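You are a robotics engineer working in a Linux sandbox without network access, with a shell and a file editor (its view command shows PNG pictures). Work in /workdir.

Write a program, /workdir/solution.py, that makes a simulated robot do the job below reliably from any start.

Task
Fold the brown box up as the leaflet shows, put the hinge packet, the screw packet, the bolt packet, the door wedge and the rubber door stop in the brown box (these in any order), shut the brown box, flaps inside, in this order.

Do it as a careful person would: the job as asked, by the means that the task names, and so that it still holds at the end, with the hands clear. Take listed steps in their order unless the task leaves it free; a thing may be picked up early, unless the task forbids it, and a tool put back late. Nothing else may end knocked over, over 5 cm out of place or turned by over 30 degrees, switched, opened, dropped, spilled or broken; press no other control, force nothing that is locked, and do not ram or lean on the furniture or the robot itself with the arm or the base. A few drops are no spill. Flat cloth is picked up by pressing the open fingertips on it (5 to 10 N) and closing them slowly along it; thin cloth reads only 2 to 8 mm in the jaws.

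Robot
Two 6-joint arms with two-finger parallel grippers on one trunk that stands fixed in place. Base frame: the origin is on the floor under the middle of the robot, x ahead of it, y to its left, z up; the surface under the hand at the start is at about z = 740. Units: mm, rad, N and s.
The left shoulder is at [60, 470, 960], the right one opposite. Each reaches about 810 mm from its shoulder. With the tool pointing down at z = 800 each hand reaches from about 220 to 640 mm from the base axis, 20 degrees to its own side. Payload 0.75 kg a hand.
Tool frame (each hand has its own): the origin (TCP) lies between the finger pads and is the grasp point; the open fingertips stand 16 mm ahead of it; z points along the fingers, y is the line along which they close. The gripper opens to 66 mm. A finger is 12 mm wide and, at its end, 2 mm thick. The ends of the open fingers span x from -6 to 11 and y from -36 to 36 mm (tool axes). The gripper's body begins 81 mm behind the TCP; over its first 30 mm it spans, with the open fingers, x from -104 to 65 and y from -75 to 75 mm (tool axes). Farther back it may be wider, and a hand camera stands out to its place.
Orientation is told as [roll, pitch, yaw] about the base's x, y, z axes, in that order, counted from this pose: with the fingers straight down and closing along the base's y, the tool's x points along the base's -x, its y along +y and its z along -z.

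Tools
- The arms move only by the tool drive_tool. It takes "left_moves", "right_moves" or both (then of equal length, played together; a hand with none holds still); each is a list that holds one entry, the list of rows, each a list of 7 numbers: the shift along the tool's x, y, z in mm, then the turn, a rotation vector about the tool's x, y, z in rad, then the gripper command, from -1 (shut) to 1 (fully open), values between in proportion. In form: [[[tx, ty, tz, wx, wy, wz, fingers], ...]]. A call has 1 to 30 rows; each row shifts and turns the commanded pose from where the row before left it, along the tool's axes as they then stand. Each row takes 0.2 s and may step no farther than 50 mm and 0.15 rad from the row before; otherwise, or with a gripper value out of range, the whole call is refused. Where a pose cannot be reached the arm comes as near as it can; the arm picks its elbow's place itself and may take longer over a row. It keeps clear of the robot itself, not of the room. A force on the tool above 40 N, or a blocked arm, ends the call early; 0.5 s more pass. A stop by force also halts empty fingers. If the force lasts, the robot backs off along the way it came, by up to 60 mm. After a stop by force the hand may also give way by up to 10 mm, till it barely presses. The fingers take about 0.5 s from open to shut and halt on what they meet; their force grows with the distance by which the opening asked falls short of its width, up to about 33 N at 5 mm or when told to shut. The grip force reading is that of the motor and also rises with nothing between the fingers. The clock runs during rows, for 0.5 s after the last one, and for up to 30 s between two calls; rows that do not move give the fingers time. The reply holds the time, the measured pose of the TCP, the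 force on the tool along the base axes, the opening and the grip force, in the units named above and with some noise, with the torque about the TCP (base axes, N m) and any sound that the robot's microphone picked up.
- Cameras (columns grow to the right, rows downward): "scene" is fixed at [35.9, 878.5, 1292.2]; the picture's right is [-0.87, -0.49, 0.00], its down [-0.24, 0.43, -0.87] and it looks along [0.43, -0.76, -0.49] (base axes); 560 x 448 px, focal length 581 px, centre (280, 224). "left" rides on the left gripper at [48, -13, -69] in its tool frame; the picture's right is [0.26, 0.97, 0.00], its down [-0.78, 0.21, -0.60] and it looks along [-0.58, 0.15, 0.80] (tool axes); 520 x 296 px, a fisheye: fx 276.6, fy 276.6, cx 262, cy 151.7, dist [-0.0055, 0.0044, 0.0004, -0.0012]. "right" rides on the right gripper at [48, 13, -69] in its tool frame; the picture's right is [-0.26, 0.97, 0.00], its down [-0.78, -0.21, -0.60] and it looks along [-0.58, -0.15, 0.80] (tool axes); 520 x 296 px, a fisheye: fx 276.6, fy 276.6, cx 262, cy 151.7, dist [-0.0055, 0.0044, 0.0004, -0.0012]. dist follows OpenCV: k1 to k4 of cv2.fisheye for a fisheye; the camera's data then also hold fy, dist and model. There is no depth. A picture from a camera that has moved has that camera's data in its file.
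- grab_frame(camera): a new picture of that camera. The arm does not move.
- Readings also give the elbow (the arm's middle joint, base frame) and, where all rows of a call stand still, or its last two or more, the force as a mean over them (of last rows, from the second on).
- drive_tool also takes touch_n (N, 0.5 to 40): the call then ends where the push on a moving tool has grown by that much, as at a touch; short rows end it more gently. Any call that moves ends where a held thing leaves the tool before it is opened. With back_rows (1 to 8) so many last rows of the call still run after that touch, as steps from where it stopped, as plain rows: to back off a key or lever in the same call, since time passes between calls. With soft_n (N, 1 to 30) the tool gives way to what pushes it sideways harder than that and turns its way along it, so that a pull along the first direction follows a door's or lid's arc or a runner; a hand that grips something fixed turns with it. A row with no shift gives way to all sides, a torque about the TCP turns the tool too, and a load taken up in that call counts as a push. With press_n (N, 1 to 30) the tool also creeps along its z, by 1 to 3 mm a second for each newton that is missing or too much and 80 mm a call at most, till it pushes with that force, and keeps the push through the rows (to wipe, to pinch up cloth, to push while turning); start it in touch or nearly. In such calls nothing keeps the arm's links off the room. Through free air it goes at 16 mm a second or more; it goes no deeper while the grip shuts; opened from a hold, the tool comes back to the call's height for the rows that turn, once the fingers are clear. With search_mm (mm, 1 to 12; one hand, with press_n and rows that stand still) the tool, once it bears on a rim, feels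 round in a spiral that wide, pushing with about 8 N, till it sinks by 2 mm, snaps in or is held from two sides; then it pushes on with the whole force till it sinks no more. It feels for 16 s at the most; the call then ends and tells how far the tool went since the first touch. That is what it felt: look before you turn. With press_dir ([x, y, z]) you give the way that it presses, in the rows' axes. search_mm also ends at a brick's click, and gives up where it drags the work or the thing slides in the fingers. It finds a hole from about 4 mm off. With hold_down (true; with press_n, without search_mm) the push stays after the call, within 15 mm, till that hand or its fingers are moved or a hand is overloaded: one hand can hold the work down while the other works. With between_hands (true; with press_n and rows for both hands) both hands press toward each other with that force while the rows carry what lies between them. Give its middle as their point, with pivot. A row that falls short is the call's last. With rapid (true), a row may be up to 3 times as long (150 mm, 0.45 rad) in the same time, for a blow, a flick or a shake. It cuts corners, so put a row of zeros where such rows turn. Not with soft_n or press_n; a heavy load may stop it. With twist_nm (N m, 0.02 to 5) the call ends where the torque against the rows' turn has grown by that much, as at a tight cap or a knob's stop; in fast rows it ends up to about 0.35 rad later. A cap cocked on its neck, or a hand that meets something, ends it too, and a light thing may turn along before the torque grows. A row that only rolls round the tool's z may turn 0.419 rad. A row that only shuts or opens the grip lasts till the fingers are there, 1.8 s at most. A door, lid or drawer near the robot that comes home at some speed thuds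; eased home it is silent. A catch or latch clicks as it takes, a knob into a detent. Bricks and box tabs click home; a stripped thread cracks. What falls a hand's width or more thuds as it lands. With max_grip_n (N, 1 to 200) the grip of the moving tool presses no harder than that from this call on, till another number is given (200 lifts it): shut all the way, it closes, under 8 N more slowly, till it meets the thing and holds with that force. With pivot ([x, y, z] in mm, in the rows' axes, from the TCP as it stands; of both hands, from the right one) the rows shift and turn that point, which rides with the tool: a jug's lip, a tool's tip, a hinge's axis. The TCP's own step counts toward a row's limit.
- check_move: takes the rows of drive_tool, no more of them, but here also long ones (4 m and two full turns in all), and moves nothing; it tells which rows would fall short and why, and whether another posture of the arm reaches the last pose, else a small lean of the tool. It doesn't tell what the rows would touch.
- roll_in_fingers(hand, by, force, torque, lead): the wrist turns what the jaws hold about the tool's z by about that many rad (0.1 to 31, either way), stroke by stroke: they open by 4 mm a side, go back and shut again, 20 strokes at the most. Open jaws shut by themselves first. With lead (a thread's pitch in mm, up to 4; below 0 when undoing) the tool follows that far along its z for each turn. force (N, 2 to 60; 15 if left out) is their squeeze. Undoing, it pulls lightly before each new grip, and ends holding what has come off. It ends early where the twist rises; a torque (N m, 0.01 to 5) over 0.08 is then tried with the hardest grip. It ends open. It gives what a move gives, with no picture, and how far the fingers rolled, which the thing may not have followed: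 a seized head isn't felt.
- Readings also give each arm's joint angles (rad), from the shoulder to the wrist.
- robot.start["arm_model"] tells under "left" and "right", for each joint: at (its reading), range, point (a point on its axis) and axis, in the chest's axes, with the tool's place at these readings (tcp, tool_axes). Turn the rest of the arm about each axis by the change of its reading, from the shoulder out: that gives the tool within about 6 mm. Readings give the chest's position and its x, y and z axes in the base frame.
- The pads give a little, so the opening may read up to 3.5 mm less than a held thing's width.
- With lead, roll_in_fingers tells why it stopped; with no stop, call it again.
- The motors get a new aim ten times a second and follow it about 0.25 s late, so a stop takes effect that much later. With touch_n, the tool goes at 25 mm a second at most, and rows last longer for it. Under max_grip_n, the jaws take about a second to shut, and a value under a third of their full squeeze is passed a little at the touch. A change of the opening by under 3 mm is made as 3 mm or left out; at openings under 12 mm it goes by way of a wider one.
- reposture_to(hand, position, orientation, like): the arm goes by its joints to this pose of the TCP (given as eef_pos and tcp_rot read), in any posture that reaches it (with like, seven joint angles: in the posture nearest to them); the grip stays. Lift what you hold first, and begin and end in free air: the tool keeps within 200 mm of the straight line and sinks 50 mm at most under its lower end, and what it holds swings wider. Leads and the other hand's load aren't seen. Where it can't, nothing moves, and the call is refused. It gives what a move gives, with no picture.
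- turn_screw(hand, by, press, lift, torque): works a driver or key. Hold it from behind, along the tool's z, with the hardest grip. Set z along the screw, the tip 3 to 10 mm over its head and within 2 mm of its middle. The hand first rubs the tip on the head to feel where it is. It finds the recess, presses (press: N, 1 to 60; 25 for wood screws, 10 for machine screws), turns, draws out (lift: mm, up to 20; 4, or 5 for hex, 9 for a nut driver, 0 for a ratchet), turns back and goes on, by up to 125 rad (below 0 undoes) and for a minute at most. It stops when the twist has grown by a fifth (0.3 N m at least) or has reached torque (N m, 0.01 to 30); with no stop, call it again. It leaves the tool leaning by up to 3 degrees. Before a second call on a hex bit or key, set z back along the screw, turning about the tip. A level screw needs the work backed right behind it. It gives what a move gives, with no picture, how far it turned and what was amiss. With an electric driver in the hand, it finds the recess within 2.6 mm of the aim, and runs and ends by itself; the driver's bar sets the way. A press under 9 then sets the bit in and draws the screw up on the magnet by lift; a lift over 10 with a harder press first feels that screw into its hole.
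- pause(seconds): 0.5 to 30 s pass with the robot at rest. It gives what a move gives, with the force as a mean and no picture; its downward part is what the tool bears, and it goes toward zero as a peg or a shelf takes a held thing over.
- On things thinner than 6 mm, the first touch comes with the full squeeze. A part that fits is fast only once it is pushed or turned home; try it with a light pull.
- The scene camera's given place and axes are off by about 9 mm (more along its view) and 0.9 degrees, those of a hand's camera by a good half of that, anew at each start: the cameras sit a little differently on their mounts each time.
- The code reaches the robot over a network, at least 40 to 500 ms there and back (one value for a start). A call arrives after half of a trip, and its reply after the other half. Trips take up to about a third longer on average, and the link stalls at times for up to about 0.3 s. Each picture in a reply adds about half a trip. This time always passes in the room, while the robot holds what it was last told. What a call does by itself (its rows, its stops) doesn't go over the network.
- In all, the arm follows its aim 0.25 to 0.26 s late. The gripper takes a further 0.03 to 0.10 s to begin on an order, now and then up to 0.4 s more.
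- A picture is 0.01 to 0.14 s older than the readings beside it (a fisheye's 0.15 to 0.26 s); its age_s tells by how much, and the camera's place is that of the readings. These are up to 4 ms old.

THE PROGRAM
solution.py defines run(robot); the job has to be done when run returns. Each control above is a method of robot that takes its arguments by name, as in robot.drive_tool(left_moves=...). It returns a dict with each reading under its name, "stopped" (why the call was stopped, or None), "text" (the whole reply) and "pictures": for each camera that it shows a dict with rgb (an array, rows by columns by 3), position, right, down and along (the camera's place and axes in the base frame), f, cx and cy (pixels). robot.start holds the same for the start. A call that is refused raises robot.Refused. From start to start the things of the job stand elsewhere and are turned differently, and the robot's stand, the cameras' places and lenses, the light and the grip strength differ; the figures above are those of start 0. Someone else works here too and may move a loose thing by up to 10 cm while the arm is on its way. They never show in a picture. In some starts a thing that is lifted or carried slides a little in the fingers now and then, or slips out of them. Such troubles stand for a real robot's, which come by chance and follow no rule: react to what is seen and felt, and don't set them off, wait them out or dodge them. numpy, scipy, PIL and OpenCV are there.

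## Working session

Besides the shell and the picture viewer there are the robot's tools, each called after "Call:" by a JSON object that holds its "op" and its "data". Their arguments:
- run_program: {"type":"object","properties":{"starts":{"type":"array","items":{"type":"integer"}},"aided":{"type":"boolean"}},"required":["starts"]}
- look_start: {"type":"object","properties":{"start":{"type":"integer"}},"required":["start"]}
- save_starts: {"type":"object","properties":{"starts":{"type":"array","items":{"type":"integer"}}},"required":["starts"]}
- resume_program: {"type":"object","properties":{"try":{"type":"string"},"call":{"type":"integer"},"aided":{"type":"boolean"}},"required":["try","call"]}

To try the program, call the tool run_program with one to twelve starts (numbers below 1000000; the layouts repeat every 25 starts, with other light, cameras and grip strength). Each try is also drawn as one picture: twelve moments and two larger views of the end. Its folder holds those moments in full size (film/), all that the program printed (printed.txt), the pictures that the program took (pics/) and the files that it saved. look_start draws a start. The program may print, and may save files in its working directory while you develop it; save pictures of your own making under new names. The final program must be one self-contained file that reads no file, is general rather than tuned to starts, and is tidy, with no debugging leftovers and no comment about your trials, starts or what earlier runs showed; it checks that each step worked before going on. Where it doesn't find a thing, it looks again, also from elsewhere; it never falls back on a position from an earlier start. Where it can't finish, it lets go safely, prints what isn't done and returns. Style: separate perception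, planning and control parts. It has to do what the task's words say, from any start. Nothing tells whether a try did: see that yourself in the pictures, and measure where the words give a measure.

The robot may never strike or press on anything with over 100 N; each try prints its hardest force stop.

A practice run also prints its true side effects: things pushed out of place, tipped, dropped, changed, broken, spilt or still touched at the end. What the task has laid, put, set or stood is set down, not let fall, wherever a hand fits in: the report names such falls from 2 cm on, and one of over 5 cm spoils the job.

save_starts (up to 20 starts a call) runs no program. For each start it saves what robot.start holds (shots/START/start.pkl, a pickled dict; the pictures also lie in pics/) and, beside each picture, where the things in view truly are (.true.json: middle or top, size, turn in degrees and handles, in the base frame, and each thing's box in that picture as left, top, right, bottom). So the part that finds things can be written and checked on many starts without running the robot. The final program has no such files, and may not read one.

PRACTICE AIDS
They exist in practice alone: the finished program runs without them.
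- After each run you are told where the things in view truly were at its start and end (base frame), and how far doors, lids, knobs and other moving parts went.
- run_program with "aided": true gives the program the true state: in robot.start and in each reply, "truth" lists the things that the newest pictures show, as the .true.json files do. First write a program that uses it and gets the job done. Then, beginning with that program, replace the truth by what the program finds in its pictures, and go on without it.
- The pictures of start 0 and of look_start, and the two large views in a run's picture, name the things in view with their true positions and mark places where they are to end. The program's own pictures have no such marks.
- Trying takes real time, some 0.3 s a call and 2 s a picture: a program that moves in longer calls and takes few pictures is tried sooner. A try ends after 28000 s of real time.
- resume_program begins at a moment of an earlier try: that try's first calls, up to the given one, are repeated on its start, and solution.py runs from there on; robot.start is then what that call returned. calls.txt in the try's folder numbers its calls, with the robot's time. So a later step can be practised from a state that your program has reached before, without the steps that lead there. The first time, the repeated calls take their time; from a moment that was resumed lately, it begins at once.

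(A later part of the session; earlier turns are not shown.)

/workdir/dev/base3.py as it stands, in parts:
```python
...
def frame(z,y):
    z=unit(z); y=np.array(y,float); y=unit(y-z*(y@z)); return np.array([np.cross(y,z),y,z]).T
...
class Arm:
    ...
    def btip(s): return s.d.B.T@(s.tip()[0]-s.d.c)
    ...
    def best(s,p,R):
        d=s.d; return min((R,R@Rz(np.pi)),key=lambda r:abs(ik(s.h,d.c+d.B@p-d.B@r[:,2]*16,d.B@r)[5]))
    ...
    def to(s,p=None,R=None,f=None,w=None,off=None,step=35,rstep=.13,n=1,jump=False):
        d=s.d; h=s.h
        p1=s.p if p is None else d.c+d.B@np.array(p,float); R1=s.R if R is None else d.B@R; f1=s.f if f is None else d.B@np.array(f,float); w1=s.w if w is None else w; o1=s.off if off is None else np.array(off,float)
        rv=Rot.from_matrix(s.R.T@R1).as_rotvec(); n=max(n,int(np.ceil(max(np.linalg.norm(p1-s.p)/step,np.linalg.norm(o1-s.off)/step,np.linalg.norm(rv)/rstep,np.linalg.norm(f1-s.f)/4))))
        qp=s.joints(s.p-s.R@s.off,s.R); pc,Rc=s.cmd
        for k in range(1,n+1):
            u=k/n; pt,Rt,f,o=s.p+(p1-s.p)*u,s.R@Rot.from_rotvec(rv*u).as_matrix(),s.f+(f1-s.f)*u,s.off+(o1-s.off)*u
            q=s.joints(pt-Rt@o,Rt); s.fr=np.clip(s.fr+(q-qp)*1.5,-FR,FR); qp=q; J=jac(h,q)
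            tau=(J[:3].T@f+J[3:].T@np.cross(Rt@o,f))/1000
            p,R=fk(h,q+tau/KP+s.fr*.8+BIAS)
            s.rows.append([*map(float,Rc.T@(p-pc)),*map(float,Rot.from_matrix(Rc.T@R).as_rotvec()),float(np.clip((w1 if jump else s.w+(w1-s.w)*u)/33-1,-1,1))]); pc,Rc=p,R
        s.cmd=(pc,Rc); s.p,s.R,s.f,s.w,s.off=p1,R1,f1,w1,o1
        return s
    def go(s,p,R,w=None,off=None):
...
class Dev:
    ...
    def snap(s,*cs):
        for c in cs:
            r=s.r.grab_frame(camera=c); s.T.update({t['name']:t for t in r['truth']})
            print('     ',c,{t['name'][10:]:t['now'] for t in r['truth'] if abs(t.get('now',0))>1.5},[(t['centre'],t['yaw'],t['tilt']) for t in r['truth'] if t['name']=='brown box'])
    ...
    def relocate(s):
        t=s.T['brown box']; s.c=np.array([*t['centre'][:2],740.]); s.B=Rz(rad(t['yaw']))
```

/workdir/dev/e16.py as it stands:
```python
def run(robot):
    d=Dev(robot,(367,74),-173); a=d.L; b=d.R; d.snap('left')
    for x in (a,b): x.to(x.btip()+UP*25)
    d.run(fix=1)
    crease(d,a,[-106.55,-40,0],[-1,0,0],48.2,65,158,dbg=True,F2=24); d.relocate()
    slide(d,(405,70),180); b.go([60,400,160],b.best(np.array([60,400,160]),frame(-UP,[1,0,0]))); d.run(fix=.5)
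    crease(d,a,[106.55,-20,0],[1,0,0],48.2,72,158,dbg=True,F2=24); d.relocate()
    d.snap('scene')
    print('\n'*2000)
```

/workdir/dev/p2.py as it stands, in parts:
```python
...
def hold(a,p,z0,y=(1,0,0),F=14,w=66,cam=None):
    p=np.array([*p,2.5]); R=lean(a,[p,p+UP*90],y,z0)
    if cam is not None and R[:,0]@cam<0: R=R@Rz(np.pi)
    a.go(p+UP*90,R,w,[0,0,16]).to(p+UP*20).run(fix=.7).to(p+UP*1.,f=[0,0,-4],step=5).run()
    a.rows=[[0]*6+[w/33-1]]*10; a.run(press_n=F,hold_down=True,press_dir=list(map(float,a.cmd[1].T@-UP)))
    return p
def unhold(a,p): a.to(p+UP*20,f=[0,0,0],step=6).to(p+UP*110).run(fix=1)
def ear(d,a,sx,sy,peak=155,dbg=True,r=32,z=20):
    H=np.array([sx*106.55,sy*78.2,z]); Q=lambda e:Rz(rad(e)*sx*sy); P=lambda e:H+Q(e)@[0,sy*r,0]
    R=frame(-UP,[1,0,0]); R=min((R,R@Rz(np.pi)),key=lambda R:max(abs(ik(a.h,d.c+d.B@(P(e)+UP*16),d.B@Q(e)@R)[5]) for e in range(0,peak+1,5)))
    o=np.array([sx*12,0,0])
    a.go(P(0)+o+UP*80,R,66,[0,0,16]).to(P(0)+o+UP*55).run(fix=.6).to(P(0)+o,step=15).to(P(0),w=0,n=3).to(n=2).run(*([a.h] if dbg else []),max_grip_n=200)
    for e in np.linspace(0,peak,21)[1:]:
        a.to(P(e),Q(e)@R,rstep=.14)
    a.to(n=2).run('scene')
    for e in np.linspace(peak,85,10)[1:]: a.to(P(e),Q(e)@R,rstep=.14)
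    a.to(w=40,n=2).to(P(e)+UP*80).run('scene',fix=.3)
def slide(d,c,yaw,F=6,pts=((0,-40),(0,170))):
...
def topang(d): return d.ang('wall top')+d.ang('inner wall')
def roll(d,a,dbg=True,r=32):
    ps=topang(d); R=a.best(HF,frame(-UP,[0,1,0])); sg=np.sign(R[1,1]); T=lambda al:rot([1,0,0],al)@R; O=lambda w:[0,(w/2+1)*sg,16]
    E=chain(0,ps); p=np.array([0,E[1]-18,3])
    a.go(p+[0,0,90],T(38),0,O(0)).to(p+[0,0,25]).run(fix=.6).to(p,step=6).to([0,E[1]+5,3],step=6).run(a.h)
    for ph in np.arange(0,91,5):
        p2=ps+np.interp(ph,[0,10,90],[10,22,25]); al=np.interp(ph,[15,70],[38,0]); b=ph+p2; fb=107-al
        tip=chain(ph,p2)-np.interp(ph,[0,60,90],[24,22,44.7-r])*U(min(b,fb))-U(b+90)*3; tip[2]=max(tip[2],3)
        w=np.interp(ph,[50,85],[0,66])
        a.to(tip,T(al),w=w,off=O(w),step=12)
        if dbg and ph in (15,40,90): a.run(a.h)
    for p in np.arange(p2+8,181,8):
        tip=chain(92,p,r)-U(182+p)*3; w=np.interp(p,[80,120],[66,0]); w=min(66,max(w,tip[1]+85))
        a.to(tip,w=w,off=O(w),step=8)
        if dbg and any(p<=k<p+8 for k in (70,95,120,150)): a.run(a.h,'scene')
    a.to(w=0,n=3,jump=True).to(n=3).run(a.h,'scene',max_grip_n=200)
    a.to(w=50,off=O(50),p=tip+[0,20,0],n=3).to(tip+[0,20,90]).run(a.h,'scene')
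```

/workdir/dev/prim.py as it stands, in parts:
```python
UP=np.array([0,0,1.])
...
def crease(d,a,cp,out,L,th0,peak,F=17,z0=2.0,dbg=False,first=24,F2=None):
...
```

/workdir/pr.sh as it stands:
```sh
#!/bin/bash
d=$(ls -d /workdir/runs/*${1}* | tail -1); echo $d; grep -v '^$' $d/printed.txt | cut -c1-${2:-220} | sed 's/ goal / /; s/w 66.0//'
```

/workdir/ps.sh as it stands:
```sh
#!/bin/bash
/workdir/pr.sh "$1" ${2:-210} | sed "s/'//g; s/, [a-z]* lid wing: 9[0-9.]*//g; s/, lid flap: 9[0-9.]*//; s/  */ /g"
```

Call:
{"op": "resume_program", "data": {"try": "021_start12", "call": 50, "aided": true}}

```text
start 12: the program crashed; ended at 108 s after 3 calls; force stops 0; side effects: none; picture: runs/029_start12/film.png
truly, at the start (base frame, mm): brown box middle [431.0, 67.0, 741.0], turned -178.0 degrees; hinge packet middle [657.0, 339.0, 749.0], turned -101.0 degrees; brown box inside top [431.0, 65.0, 743.0], turned -178.0 degrees; screw packet middle [329.0, 320.0, 750.0], turned 136.0 degrees; bolt packet middle [414.0, 432.0, 749.0], turned 146.0 degrees; door wedge middle [525.0, -393.0, 750.0], turned -71.0 degrees; rubber door stop middle [370.0, -334.0, 750.0], turned -156.0 degrees; brown box right back ear middle [305.0, -43.0, 741.0], turned to 0.0 degrees (shut 90.0, open 0.0); brown box right lid wing middle [319.0, -147.0, 741.0], turned to 0.0 degrees (shut 90.0, open 0.0); brown box back wall middle [436.0, -38.0, 741.0], turned to -0.0 degrees (shut 90.0, open 0.0); brown box wall top middle [426.0, 200.0, 741.0], turned to -0.0 degrees (shut 90.0, open 0.0); brown box front wall middle [427.0, 173.0, 741.0], turned to -0.0 degrees (shut 90.0, open 0.0); brown box inner wall middle [425.0, 227.0, 741.0], turned to -0.0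 degrees (shut 90.0, open 0.0); brown box lid middle [439.0, -139.0, 741.0], turned to 0.0 degrees (shut 90.0, open 0.0); brown box right front ear middle [297.0, 169.0, 741.0], turned to -0.0 degrees (shut 90.0, open 0.0); brown box right side middle [301.0, 62.0, 741.0], turned to 0.0 degrees (shut 90.0, open 0.0)
truly, at the end (base frame, mm): brown box middle [367.0, 74.0, 742.0], turned -173.0 degrees; hinge packet middle [657.0, 339.0, 749.0], turned -101.0 degrees; brown box inside top [367.0, 73.0, 743.0], turned -173.0 degrees; screw packet middle [329.0, 320.0, 750.0], turned 136.0 degrees; bolt packet middle [414.0, 432.0, 749.0], turned 146.0 degrees; door wedge middle [525.0, -393.0, 750.0], turned -71.0 degrees; rubber door stop middle [370.0, -334.0, 750.0], turned -156.0 degrees; brown box left front ear middle [469.0, 195.0, 763.0], turned to 0.1 degrees (shut 90.0, open 0.0); brown box left side middle [483.0, 89.0, 763.0], turned to 65.0 degrees (shut 90.0, open 0.0); brown box front wall middle [354.0, 179.0, 742.0], turned to 0.1 degrees (shut 90.0, open 0.0); brown box left back ear middle [496.0, -16.0, 763.0], turned to 0.2 degrees (shut 90.0, open 0.0); brown box wall top middle [350.0, 206.0, 742.0], turned to 0.0 degrees (shut 90.0, open 0.0); brown box inner wall middle [347.0, 233.0, 742.0], turned to 0.0 degrees (shut 90.0, open 0.0); brown box back wall middle [380.0, -31.0, 742.0], turned to -0.0 degrees (shut 90.0, open 0.0); brown box lid flap middle [404.0, -226.0, 742.0], turned to 0.5 degrees (shut 90.0, open 0.0); brown box right front ear middle [240.0, 167.0, 764.0], turned to -1.1 degrees (shut 90.0, open 0.0)
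truly, parts that move: brown box right back ear turns from 90 (shut) to 0 (open) degrees: 0 at the start, -1.3 to 0.2 on the way, -1.3 at the end; brown box right lid wing turns from 90 (shut) to 0 (open) degrees: 0 at the start, 0 to 0.5 on the way, 0.5 at the end; brown box back wall turns from 90 (shut) to 0 (open) degrees: -0 at the start, -0 to 0.1 on the way, -0 at the end; brown box wall top turns from 90 (shut) to 0 (open) degrees: -0 at the start, -0 to -0 on the way, 0 at the end; brown box front wall turns from 90 (shut) to 0 (open) degrees: -0 at the start, -0 to 0.3 on the way, 0.1 at the end; brown box inner wall turns from 90 (shut) to 0 (open) degrees: -0 at the start, -0 to -0 on the way, 0 at the end; brown box lid turns from 90 (shut) to 0 (open) degrees: 0 at the start, 0 to 0.1 on the way, 0 at the end; brown box right front ear turns from 90 (shut) to 0 (open) degrees: -0 at the start, -1.3 to 0.2 on the way, -1.1 at the end
      left {'left side': 65.0} [([367.0, 74.0, 742.0], -173.0, 0)]
l t 108.1 [-127.8  -62.2   87.1] at [-130.5  -59.2   95.3] F [-0.   0.6 -3.3] w 65.8 0.1
r t 108.1 [ 86.6 394.9 187.4] at [ 87.  394.8 187. ] F [ 0.3  0.2 -3.6] w 66.0 0.0
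crease [-106.5  -40.     0. ] th0 65 d 39.4 tilt 0 stick [ 0. 65. 61.] go [[ 28.7 158.   19.2]]
Traceback (most recent call last):
  File "solution.py", line 238, in run
    crease(d,a,[-106.55,-40,0],[-1,0,0],48.2,65,158,dbg=True,F2=24); d.relocate()
    ~~~~~~^^^^^^^^^^^^^^^^^^^^^^^^^^^^^^^^^^^^^^^^^^^^^^^^^^^^^^^^^
  File "solution.py", line 146, in crease
    a.go(I+UP*70,T(-2),66,O(66)).to(I+UP*20).run(fix=.6).to(I,f=[0,0,-2],step=5).to(f=[0,0,-F]).run()
    ~~~~~~~~~~~~~~~~~~~~~~~~~~~~~~~~~~~~~~~~~~~~^^^^^^^^
  File "solution.py", line 92, in run
    def run(s,*snap,**kw): s.d.run(*snap,**kw); return s
                           ~~~~~~~^^^^^^^^^^^^
  File "solution.py", line 100, in run
    s.o=s.r.drive_tool(**{a.h+'_moves':[a.rows[i:i+30]] for a in A},**kw)
        ~~~~~~~~~~~~~~^^^^^^^^^^^^^^^^^^^^^^^^^^^^^^^^^^^^^^^^^^^^^^^^^^^
Refused: row 1 steps farther than a row can; nothing moved
```

```bash
cd /workdir; ./ps.sh 029 250
```

```text
/workdir/runs/029_start12
 left {left side: 65.0} [([367.0, 74.0, 742.0], -173.0, 0)]
l t 108.1 [-127.8 -62.2 87.1] at [-130.5 -59.2 95.3] F [-0. 0.6 -3.3] w 65.8 0.1
r t 108.1 [ 86.6 394.9 187.4] at [ 87. 394.8 187. ] F [ 0.3 0.2 -3.6] 0.0
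crease [-106.5 -40. 0. ] th0 65 d 39.4 tilt 0 stick [ 0. 65. 61.] go [[ 28.7 158. 19.2]]
Traceback (most recent call last):
 File "solution.py", line 238, in run
 crease(d,a,[-106.55,-40,0],[-1,0,0],48.2,65,158,dbg=True,F2=24); d.relocate()
 ~~~~~~^^^^^^^^^^^^^^^^^^^^^^^^^^^^^^^^^^^^^^^^^^^^^^^^^^^^^^^^^
 File "solution.py", line 146, in crease
 a.go(I+UP*70,T(-2),66,O(66)).to(I+UP*20).run(fix=.6).to(I,f=[0,0,-2],step=5).to(f=[0,0,-F]).run()
 ~~~~~~~~~~~~~~~~~~~~~~~~~~~~~~~~~~~~~~~~~~~~^^^^^^^^
 File "solution.py", line 92, in run
 def run(s,*snap,**kw): s.d.run(*snap,**kw); return s
 ~~~~~~~^^^^^^^^^^^^
 File "solution.py", line 100, in run
 s.o=s.r.drive_tool(**{a.h+_moves:[a.rows[i:i+30]] for a in A},**kw)
 ~~~~~~~~~~~~~~^^^^^^^^^^^^^^^^^^^^^^^^^^^^^^^^^^^^^^^^^^^^^^^^^^^
Refused: row 1 steps farther than a row can; nothing moved
```

```bash
cd /workdir; python3 - <<'E'
s=open('dev/base3.py').read()
old=s[s.index("            s.rows.append([*map(float,Rc.T@(p-pc))"):s.index("        s.cmd=(pc,Rc); s.p")]
new="""            rv2=Rot.from_matrix(Rc.T@R).as_rotvec(); m=int(max(np.linalg.norm(p-pc)/49,np.linalg.norm(rv2)/.148))+1; dp=(p-pc)/m
            for i in range(m):
                s.rows.append([*map(float,Rc.T@dp),*map(float,rv2/m),float(np.clip((w1 if jump else s.w+(w1-s.w)*u)/33-1,-1,1))]); Rc=Rc@Rot.from_rotvec(rv2/m).as_matrix()
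            pc,Rc=p,R
"""
s=s.replace(old,new)
open('dev/base3.py','w').write(s)
E
cat dev/kin.py dev/base3.py dev/prim.py dev/p2.py dev/e16.py > solution.py
```

```text
(no output)
```

Call:
{"op": "resume_program", "data": {"try": "021_start12", "call": 50, "aided": true}}

```text
start 12: the program ran to its end; ended at 158 s after 25 calls; force stops 0; side effects: none; picture: runs/030_start12/film.png
truly, at the start (base frame, mm): brown box middle [431.0, 67.0, 741.0], turned -178.0 degrees; hinge packet middle [657.0, 339.0, 749.0], turned -101.0 degrees; brown box inside top [431.0, 65.0, 743.0], turned -178.0 degrees; screw packet middle [329.0, 320.0, 750.0], turned 136.0 degrees; bolt packet middle [414.0, 432.0, 749.0], turned 146.0 degrees; door wedge middle [525.0, -393.0, 750.0], turned -71.0 degrees; rubber door stop middle [370.0, -334.0, 750.0], turned -156.0 degrees; brown box right back ear middle [305.0, -43.0, 741.0], turned to 0.0 degrees (shut 90.0, open 0.0); brown box right lid wing middle [319.0, -147.0, 741.0], turned to 0.0 degrees (shut 90.0, open 0.0); brown box back wall middle [436.0, -38.0, 741.0], turned to -0.0 degrees (shut 90.0, open 0.0); brown box wall top middle [426.0, 200.0, 741.0], turned to -0.0 degrees (shut 90.0, open 0.0); brown box front wall middle [427.0, 173.0, 741.0], turned to -0.0 degrees (shut 90.0, open 0.0); brown box inner wall middle [425.0, 227.0, 741.0], turned to -0.0 degrees (shut 90.0, open 0.0); brown box lid middle [439.0, -139.0, 741.0], turned to 0.0 degrees (shut 90.0, open 0.0); brown box right front ear middle [297.0, 169.0, 741.0], turned to -0.0 degrees (shut 90.0, open 0.0); brown box right side middle [301.0, 62.0, 741.0], turned to 0.0 degrees (shut 90.0, open 0.0)
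truly, at the end (base frame, mm): brown box middle [394.0, 70.0, 741.0], turned -175.0 degrees; hinge packet middle [657.0, 339.0, 749.0], turned -101.0 degrees; brown box inside top [394.0, 69.0, 743.0], turned -175.0 degrees; screw packet middle [329.0, 320.0, 750.0], turned 136.0 degrees; bolt packet middle [414.0, 432.0, 749.0], turned 146.0 degrees; door wedge middle [525.0, -393.0, 750.0], turned -71.0 degrees; rubber door stop middle [370.0, -334.0, 750.0], turned -156.0 degrees; brown box right side middle [285.0, 62.0, 766.0], turned to 84.0 degrees (shut 90.0, open 0.0); brown box right front ear middle [272.0, 168.0, 765.0], turned to -10.6 degrees (shut 90.0, open 0.0); brown box right back ear middle [289.0, -43.0, 765.0], turned to -10.7 degrees (shut 90.0, open 0.0); brown box front wall middle [386.0, 176.0, 742.0], turned to 0.1 degrees (shut 90.0, open 0.0); brown box wall top middle [383.0, 203.0, 742.0], turned to 0.0 degrees (shut 90.0, open 0.0); brown box back wall middle [402.0, -35.0, 742.0], turned to 0.0 degrees (shut 90.0, open 0.0); brown box inner wall middle [381.0, 230.0, 742.0], turned to -0.0 degrees (shut 90.0, open 0.0); brown box lid flap middle [418.0, -231.0, 742.0], turned to 0.5 degrees (shut 90.0, open 0.0); brown box left side middle [504.0, 79.0, 765.0], turned to 81.2 degrees (shut 90.0, open 0.0)
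truly, parts that move: brown box right back ear turns from 90 (shut) to 0 (open) degrees: 0 at the start, -24.9 to 0 on the way, -10.7 at the end; brown box right lid wing turns from 90 (shut) to 0 (open) degrees: 0 at the start, 0 to 0.5 on the way, 0.5 at the end; brown box back wall turns from 90 (shut) to 0 (open) degrees: -0 at the start, -0 to 0.1 on the way, 0 at the end; brown box wall top turns from 90 (shut) to 0 (open) degrees: -0 at the start, -0 to -0 on the way, 0 at the end; brown box front wall turns from 90 (shut) to 0 (open) degrees: -0 at the start, -0 to 0.1 on the way, 0.1 at the end; brown box inner wall turns from 90 (shut) to 0 (open) degrees: -0 at the start, -0 to -0 on the way, -0 at the end; brown box lid turns from 90 (shut) to 0 (open) degrees: 0 at the start, 0 to 0 on the way, 0 at the end; brown box right front ear turns from 90 (shut) to 0 (open) degrees: -0 at the start, -24.8 to -0 on the way, -10.6 at the end
: 147.7, 'right front ear': -24.8, 'right back ear': -24.9, 'left side': 81.3, 'left front ear': -3.3} [([391.0, 71.0, 741.0], -175.0, 0)]
l t 157.7 [ 60.8 -20.   62. ] at [ 58.4 -20.6  58.8] F [ 0.4  1.  -3.1] w 65.8 0.0
      left {'right side': 84.0, 'right front ear': -10.6, 'right back ear': -10.7, 'left side': 81.2} [([394.0, 70.0, 741.0], -175.0, 0)]
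      scene {'right side': 84.0, 'right front ear': -10.6, 'right back ear': -10.7, 'left side': 81.2} [([394.0, 70.0, 741.0], -175.0, 0)]
```

```bash
cd /workdir; ./ps.sh 030 250
```

```text
/workdir/runs/030_start12
 left {left side: 65.0} [([367.0, 74.0, 742.0], -173.0, 0)]
l t 108.1 [-127.8 -62.2 87.1] at [-130.5 -59.2 95.3] F [-0. 0.6 -3.3] w 65.8 0.1
r t 108.1 [ 86.6 394.9 187.4] at [ 87. 394.8 187. ] F [ 0.3 0.2 -3.6] 0.0
crease [-106.5 -40. 0. ] th0 65 d 39.4 tilt 0 stick [ 0. 65. 61.] go [[ 28.7 158. 19.2]]
l t 109.7 [-66.2 -40. 22. ] at [-65.2 -37.7 23.6] F [-0.5 1.7 2.3] w 65.8 0.1
l t 112.2 [-66.2 -40. 2. ] at [-62.6 -40.9 0.7] F [ 3.5 -3.3 20.2] w 65.1 0.1
l t 113.1 [-66.2 -40. 2. ] at [-64.8 -40.9 0.6] F [-3.6 3.3 17.2] w 62.1 4.5
l t 120.8 [-66.2 -40. 2. ] at [-68.2 -40.8 6.1] F [-2.2 0.3 17.8] w 18.6 4.9
 left {left side: 143.6, left front ear: -15.6, left back ear: -15.8, right side: 71.6} [([367.0, 76.0, 741.0], -173.0, 0)]
l t 126.7 [-66.2 -40. 62. ] at [-65.2 -40.1 58.7] F [-0.5 0.3 -3.1] w 65.8 0.0
 left {left side: 81.5, left front ear: -3.3, left back ear: -3.7, right side: 71.6} [([354.0, 69.0, 742.0], -171.0, 0)]
l t 129.5 [ -0. -40. 22.5] at [ 1. -38.5 27.2] F [0. 0.2 3. ] w 65.8 0.1
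r t 129.5 [ -0. 170. 22.5] at [ 0. 174.7 19.5] F [-0.5 -0.5 2.1] 0.1
l t 131.6 [ -0. -40. 2.5] at [ 0.9 -41.7 3.1] F [-0.8 0.4 14. ] w 65.8 0.1
r t 131.6 [ -0. 170. 2.5] at [ 0. 172.1 8. ] F [ 5.5 5. 19.1] w 65.8 0.1
l t 133.3 [ 0.9 -41.7 2.5] at [ 8.4 -40.9 3.5] F [10.3 -7.1 12.6] w 64.6 0.0
r t 133.3 [ 0. 172.1 2.5] at [ 3.7 168.8 8.2] F [ 6.4 4.8 15.1] w 65.5 0.0
l t 134.5 [ -6.5 -42.5 2.5] at [ 2.6 -40.3 3.4] F [11.4 -5.3 15. ] w 64.4 0.1
r t 134.5 [ -3.7 175.4 2.5] at [ 0.6 169. 8.2] F [ 8.5 4.9 15.9] w 65.3 0.2
l t 137.1 [ 0.9 -41.7 122.5] at [ 5.9 -42.5 118.9] F [-0.3 0.4 -3.8] w 65.8 0.1
r t 137.1 [ 0. 172.1 122.5] at [ 4.3 173. 117.9] F [ 0.2 0.3 -4.7] 0.0
 left {left side: 81.4, left front ear: -3.3, left back ear: -3.7, right side: 71.6} [([391.0, 71.0, 742.0], -175.0, 0)]
r t 139.5 [ 60. 400. 160.] at [ 57.5 397.4 163.8] F [-6.1 -2.1 -0.4] 0.0
crease [106.5 -20. 0. ] th0 72 d 44.8 tilt 0 stick [ 0. 72. 61.] go [[ 28.7 158. 21.8]]
l t 141.3 [ 60.8 -20. 22. ] at [ 58.3 -21.1 25.6] F [-0.3 1.1 2.2] w 65.8 0.0
l t 143.6 [ 60.8 -20. 2. ] at [ 59.5 -22.2 1. ] F [-1.6 1.6 22.5] 0.5
l t 144.9 [ 60.8 -20. 2. ] at [ 55.6 -22. 1. ] F [-1. 0.2 19.3] w 53.1 1.2
l t 151.6 [ 60.8 -20. 2. ] at [ 62. -22.8 3.5] F [-0.5 -3. 26.7] w 23.0 8.8
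 left {right side: 147.7, right front ear: -24.8, right back ear: -24.9, left side: 81.3, left front ear: -3.3} [([391.0, 71.0, 741.0], -175.0, 0)]
l t 157.7 [ 60.8 -20. 62. ] at [ 58.4 -20.6 58.8] F [ 0.4 1. -3.1] w 65.8 0.0
 left {right side: 84.0, right front ear: -10.6, right back ear: -10.7, left side: 81.2} [([394.0, 70.0, 741.0], -175.0, 0)]
 scene {right side: 84.0, right front ear: -10.6, right back ear: -10.7, left side: 81.2} [([394.0, 70.0, 741.0], -175.0, 0)]
```

```bash
cd /workdir; tail -1 runs/030_start12/calls.txt; sed -i 's/o=np.array(\[sx\*12,0,0\])/o=np.array([sx*10,0,0])/' dev/p2.py
cat > dev/e17.py <<'E'
def run(robot):
    d=Dev(robot,(394,70),-175); a=d.L; b=d.R; d.snap('left')
    for x in (a,b): x.to(x.btip()+UP*25)
    d.run(fix=1)
    p=hold(b,(0,125),[0,-.3,-1]); d.snap('left'); d.relocate()
    ear(d,a,1,-1,148,False); d.relocate(); ear(d,a,-1,-1,148,False)
    unhold(b,p); d.snap('scene'); d.relocate()
    slide(d,(380,-30),179,F=10)
    b.to([0,200,130]); d.run(fix=.5)
    p=hold(a,(0,-115),[0,.3,-1]); d.snap('right'); d.relocate()
    ear(d,b,1,1,152,False); d.relocate(); ear(d,b,-1,1,152,False)
    unhold(a,p); b.go([0,200,130],b.best(np.array([0,200,130]),frame(-UP,[1,0,0])),66); d.run('scene','left'); d.relocate()
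    for k in range(2):
        crease(d,a,[0,-132,0],[0,-1,0],49,topang(d)*.95,130,first=38); d.relocate()
    a.to(a.btip()+[0,-70,50]).run()
    p=hold(b,(0,25),[0,-.6,-1],F=16,cam=[0,-1,0]); d.snap('left'); d.relocate()
    roll(d,a)
    unhold(b,p); d.snap('scene','right')
    print('\n'*2000)
E
sed -i "s/if dbg and ph in (15,40,90)/if dbg and ph in (90,)/; s/for k in (70,95,120,150)): a.run(a.h,'scene')/for k in (70,95,120,150)): a.run(a.h)/" dev/p2.py
cat dev/kin.py dev/base3.py dev/prim.py dev/p2.py dev/e17.py > solution.py
```

```text
75 158.1 s grab_frame
```

Call:
{"op": "resume_program", "data": {"try": "030_start12", "call": 75, "aided": true}}

```text
start 12: the program ran to its end; ended at 290 s after 62 calls; force stops 0; side effects: kit box front is still touched; kit box inner is still touched; picture: runs/031_start12/film.png
truly, at the start (base frame, mm): brown box middle [431.0, 67.0, 741.0], turned -178.0 degrees; hinge packet middle [657.0, 339.0, 749.0], turned -101.0 degrees; brown box inside top [431.0, 65.0, 743.0], turned -178.0 degrees; screw packet middle [329.0, 320.0, 750.0], turned 136.0 degrees; bolt packet middle [414.0, 432.0, 749.0], turned 146.0 degrees; door wedge middle [525.0, -393.0, 750.0], turned -71.0 degrees; rubber door stop middle [370.0, -334.0, 750.0], turned -156.0 degrees; brown box right back ear middle [305.0, -43.0, 741.0], turned to 0.0 degrees (shut 90.0, open 0.0); brown box right lid wing middle [319.0, -147.0, 741.0], turned to 0.0 degrees (shut 90.0, open 0.0); brown box back wall middle [436.0, -38.0, 741.0], turned to -0.0 degrees (shut 90.0, open 0.0); brown box wall top middle [426.0, 200.0, 741.0], turned to -0.0 degrees (shut 90.0, open 0.0); brown box front wall middle [427.0, 173.0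, 741.0], turned to -0.0 degrees (shut 90.0, open 0.0); brown box inner wall middle [425.0, 227.0, 741.0], turned to -0.0 degrees (shut 90.0, open 0.0); brown box lid middle [439.0, -139.0, 741.0], turned to 0.0 degrees (shut 90.0, open 0.0); brown box right front ear middle [297.0, 169.0, 741.0], turned to -0.0 degrees (shut 90.0, open 0.0); brown box right side middle [301.0, 62.0, 741.0], turned to 0.0 degrees (shut 90.0, open 0.0)
truly, at the end (base frame, mm): brown box middle [404.0, -27.0, 741.0], turned 178.0 degrees; hinge packet middle [657.0, 339.0, 749.0], turned -101.0 degrees; brown box inside top [404.0, -28.0, 743.0], turned 178.0 degrees; screw packet middle [329.0, 320.0, 750.0], turned 136.0 degrees; bolt packet middle [414.0, 432.0, 749.0], turned 146.0 degrees; door wedge middle [525.0, -393.0, 750.0], turned -71.0 degrees; rubber door stop middle [367.0, -367.0, 750.0], turned -154.0 degrees; brown box inner wall middle [410.0, 119.0, 765.0], turned to 49.7 degrees (shut 90.0, open 0.0); brown box wall top middle [409.0, 106.0, 742.0], turned to 15.8 degrees (shut 90.0, open 0.0); brown box front wall middle [408.0, 79.0, 741.0], turned to -0.2 degrees (shut 90.0, open 0.0); brown box right front ear middle [327.0, 62.0, 768.0], turned to 76.3 degrees (shut 90.0, open 0.0); brown box left front ear middle [489.0, 55.0, 769.0], turned to 76.1 degrees (shut 90.0, open 0.0); brown box lid middle [395.0, -233.0, 741.0], turned to 0.0 degrees (shut 90.0, open 0.0); brown box back wall middle [400.0, -132.0, 742.0], turned to -0.0 degrees (shut 90.0, open 0.0); brown box right side middle [295.0, -22.0, 766.0], turned to 84.4 degrees (shut 90.0, open 0.0); brown box left side middle [514.0, -31.0, 765.0], turned to 81.9 degrees (shut 90.0, open 0.0)
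truly, parts that move: brown box right back ear turns from 90 (shut) to 0 (open) degrees: 0 at the start, -24.9 to 141 on the way, 75.1 at the end; brown box right lid wing turns from 90 (shut) to 0 (open) degrees: 0 at the start, 0 to 1 on the way, 1 at the end; brown box back wall turns from 90 (shut) to 0 (open) degrees: -0 at the start, -1 to 0.2 on the way, -0 at the end; brown box wall top turns from 90 (shut) to 0 (open) degrees: -0 at the start, -0 to 18.2 on the way, 15.8 at the end; brown box front wall turns from 90 (shut) to 0 (open) degrees: -0 at the start, -0.6 to 0.3 on the way, -0.2 at the end; brown box inner wall turns from 90 (shut) to 0 (open) degrees: -0 at the start, -0 to 49.7 on the way, 49.7 at the end; brown box lid turns from 90 (shut) to 0 (open) degrees: 0 at the start, 0 to 1.1 on the way, 0 at the end; brown box right front ear turns from 90 (shut) to 0 (open) degrees: -0 at the start, -24.8 to 145.3 on the way, 76.3 at the end
 49.1, 'wall top': 16.3, 'right front ear': 76.3, 'left front ear': 76.1, 'right side': 84.4, 'left side': 81.9} [([404.0, -27.0, 741.0], 178.0, 0)]
      right {'inner wall': 49.3, 'wall top': 16.1, 'right front ear': 76.3, 'left front ear': 76.1, 'right side': 84.4, 'left side': 81.9} [([404.0, -27.0, 741.0], 178.0, 0)]
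      scene {'inner wall': 49.5, 'wall top': 15.9, 'right front ear': 76.3, 'left front ear': 76.1, 'right side': 84.4, 'left side': 81.9} [([404.0, -27.0, 741.0], 178.0, 0)]
```

```bash
cd /workdir; ./ps.sh 031 300 | tail -42
```

```text
l t 216.0 [ 36.8 -19.5 2.5] at [ 5.5 -39.4 2.7] F [-11.2 1.5 8.1] w 64.6 0.1
r t 216.0 [ -4.2 183.9 2.5] at [ 0.4 173.4 8.6] F [10.6 4.1 18.5] w 65.5 0.0
l t 218.8 [ 0.3 -42.2 122.5] at [ -1.2 -43.6 117.2] F [-0.4 -0.5 -3.6] 0.0
r t 218.8 [ -1.7 171.4 122.5] at [ 0.1 167.3 121.1] F [-0. 0.7 -3.2] 0.1
 left {right front ear: 76.4, right side: 83.8, left front ear: 76.2, left side: 81.3, right back ear: -10.7} [([397.0, -14.0, 742.0], 179.0, 0)]
r t 220.0 [ 0. 200. 130.] at [ 0. 199.3 129.8] F [-0. 0.1 -3.3] 0.1
l t 221.7 [ 0. -115. 22.5] at [ -3.5 -116.8 24.8] F [-0.8 0.1 1.9] 0.1
l t 223.2 [ 0. -115. 3.5] at [ -0.3 -116.8 3.5] F [ 5.3 -4.5 12.8] w 65.3 0.1
l t 225.8 [ 0. -115. 3.5] at [ -1.4 -115.7 3.4] F [ 5.8 -6.1 15.1] w 65.1 0.1
 right {right front ear: 76.4, left front ear: 76.2, right side: 83.8, left side: 81.3} [([398.0, -15.0, 742.0], 179.0, 0)]
r t 232.3 [116.5 110.2 75. ] at [111.8 108.9 77.1] F [-0.2 -1.1 1.9] 0.0
r t 234.8 [106.5 110.2 20. ] at [108.4 108.9 19.6] F [5.2 6.1 3.3] w 1.8 27.9
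r t 240.0 [91.5 49.9 20. ] at [89.4 52.5 20.2] F [4.2 7.3 5.7] w 4.1 27.9
 scene {right back ear: 141.0, right side: 83.6, right front ear: 76.4, left front ear: 76.2} [([398.0, -17.0, 742.0], 178.0, 0)]
r t 244.0 [ 74.7 81. 100. ] at [75. 80.9 99. ] F [ 0.2 -1. -3.4] w 39.8 0.1
 scene {right back ear: 75.3, right front ear: 76.4, left front ear: 76.2, right side: 84.6, left side: 81.3} [([398.0, -17.0, 742.0], 178.0, 0)]
r t 248.0 [-116.5 110.2 75. ] at [-114.9 109.5 72.8] F [0.5 0. 0.8] 0.0
r t 250.5 [-106.5 110.2 20. ] at [-108.9 110.9 19.3] F [-9.2 -5.6 1.8] w 1.8 27.9
r t 255.7 [-91.5 49.9 20. ] at [-89.4 45.2 20.3] F [-0. 1. 4.4] w 2.8 28.1
 scene {left back ear: 146.2, left side: 85.7, left front ear: 76.2, right front ear: 76.4, right side: 84.5} [([399.0, -18.0, 741.0], 179.0, 0)]
r t 259.9 [-74.7 81. 100. ] at [-72.8 79.9 94.7] F [ 0.6 -1.1 -3.7] w 39.8 0.1
 scene {left back ear: 77.8, right front ear: 76.4, left front ear: 76.2, left side: 82.0, right side: 84.5} [([399.0, -18.0, 742.0], 179.0, 0)]
l t 262.4 [ -0. -115. 112.5] at [ 0.2 -114.9 104.7] F [ 1. 0.8 -2.3] 0.0
r t 265.5 [ 0. 200. 130.] at [ -1.1 198.5 131.5] F [-4.4 -5.3 -0.9] 0.0
 scene {left front ear: 76.2, right front ear: 76.4, right back ear: 75.3} [([399.0, -17.0, 742.0], 179.0, 0)]
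 left {left front ear: 76.2, right front ear: 76.4, right back ear: 75.3} [([399.0, -17.0, 742.0], 179.0, 0)]
crease [ 0. -132. 0.] th0 0.76 d 12.0 tilt 0 stick [38. 47.4 57.2] go []
l t 269.9 [ 0. -119. 22.] at [ 0.5 -113.9 27.3] F [-0.9 0.5 2.2] 0.0
l t 272.2 [ 0. -119. 2.] at [ 5.3 -118.7 0.6] F [ 1.9 -2.1 21.2] w 65.8 0.1
l t 273.8 [ 0. -119. 2.] at [ 5.2 -118.6 0.4] F [ 5.4 -6.4 22.2] w 60.3 10.2
l t 278.0 [ 0. -119. 2.] at [ 3.1 -117.6 0.7] F [ 5.8 -6.1 25.6] w 54.7 10.1
l t 280.8 [ 0. -119. 62.] at [ 2.5 -119. 58.8] F [-6. 6. -2.2] w 65.8 0.0
 left {inner wall: 11.4, wall top: 4.4, right front ear: 76.3, left front ear: 76.1, right back ear: 75.1} [([403.0, -26.0, 742.0], 178.0, 0)]
crease [ 0. -132. 0.] th0 15.01 d 13.3 tilt 0 stick [38. 63.2 54.5] go []
l t 282.3 [ 0. -117.7 22. ] at [ -0.3 -116.7 20.7] F [-0.9 0.5 2.3] w 65.8 0.0
l t 284.6 [ 0. -117.7 2. ] at [ 2.7 -118.8 0.5] F [ 0.3 0.3 20.3] w 65.5 0.1
l t 285.6 [ 0. -117.7 2. ] at [ 2.9 -117.8 0.4] F [ 1.4 -2.4 18.8] w 58.4 8.5
l t 289.5 [ 0. -117.7 2. ] at [ 2.2 -117.5 0.3] F [ 9.3 -9.4 22.8] w 51.5 7.3 (left hand out of reach, approached as far as the arm can, row 16 (row 16: joint 2 at its end (1 is at the shoulder); short by 3.0 mm and 0.035 rad))
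STOP None
 left {inner wall: 49.1, wall top: 16.3, right front ear: 76.3, left front ear: 76.1, right side: 84.4, left side: 81.9} [([404.0, -27.0, 741.0], 178.0, 0)]
 right {inner wall: 49.3, wall top: 16.1, right front ear: 76.3, left front ear: 76.1, right side: 84.4, left side: 81.9} [([404.0, -27.0, 741.0], 178.0, 0)]
 scene {inner wall: 49.5, wall top: 15.9, right front ear: 76.3, left front ear: 76.1, right side: 84.4, left side: 81.9} [([404.0, -27.0, 741.0], 178.0, 0)]
```

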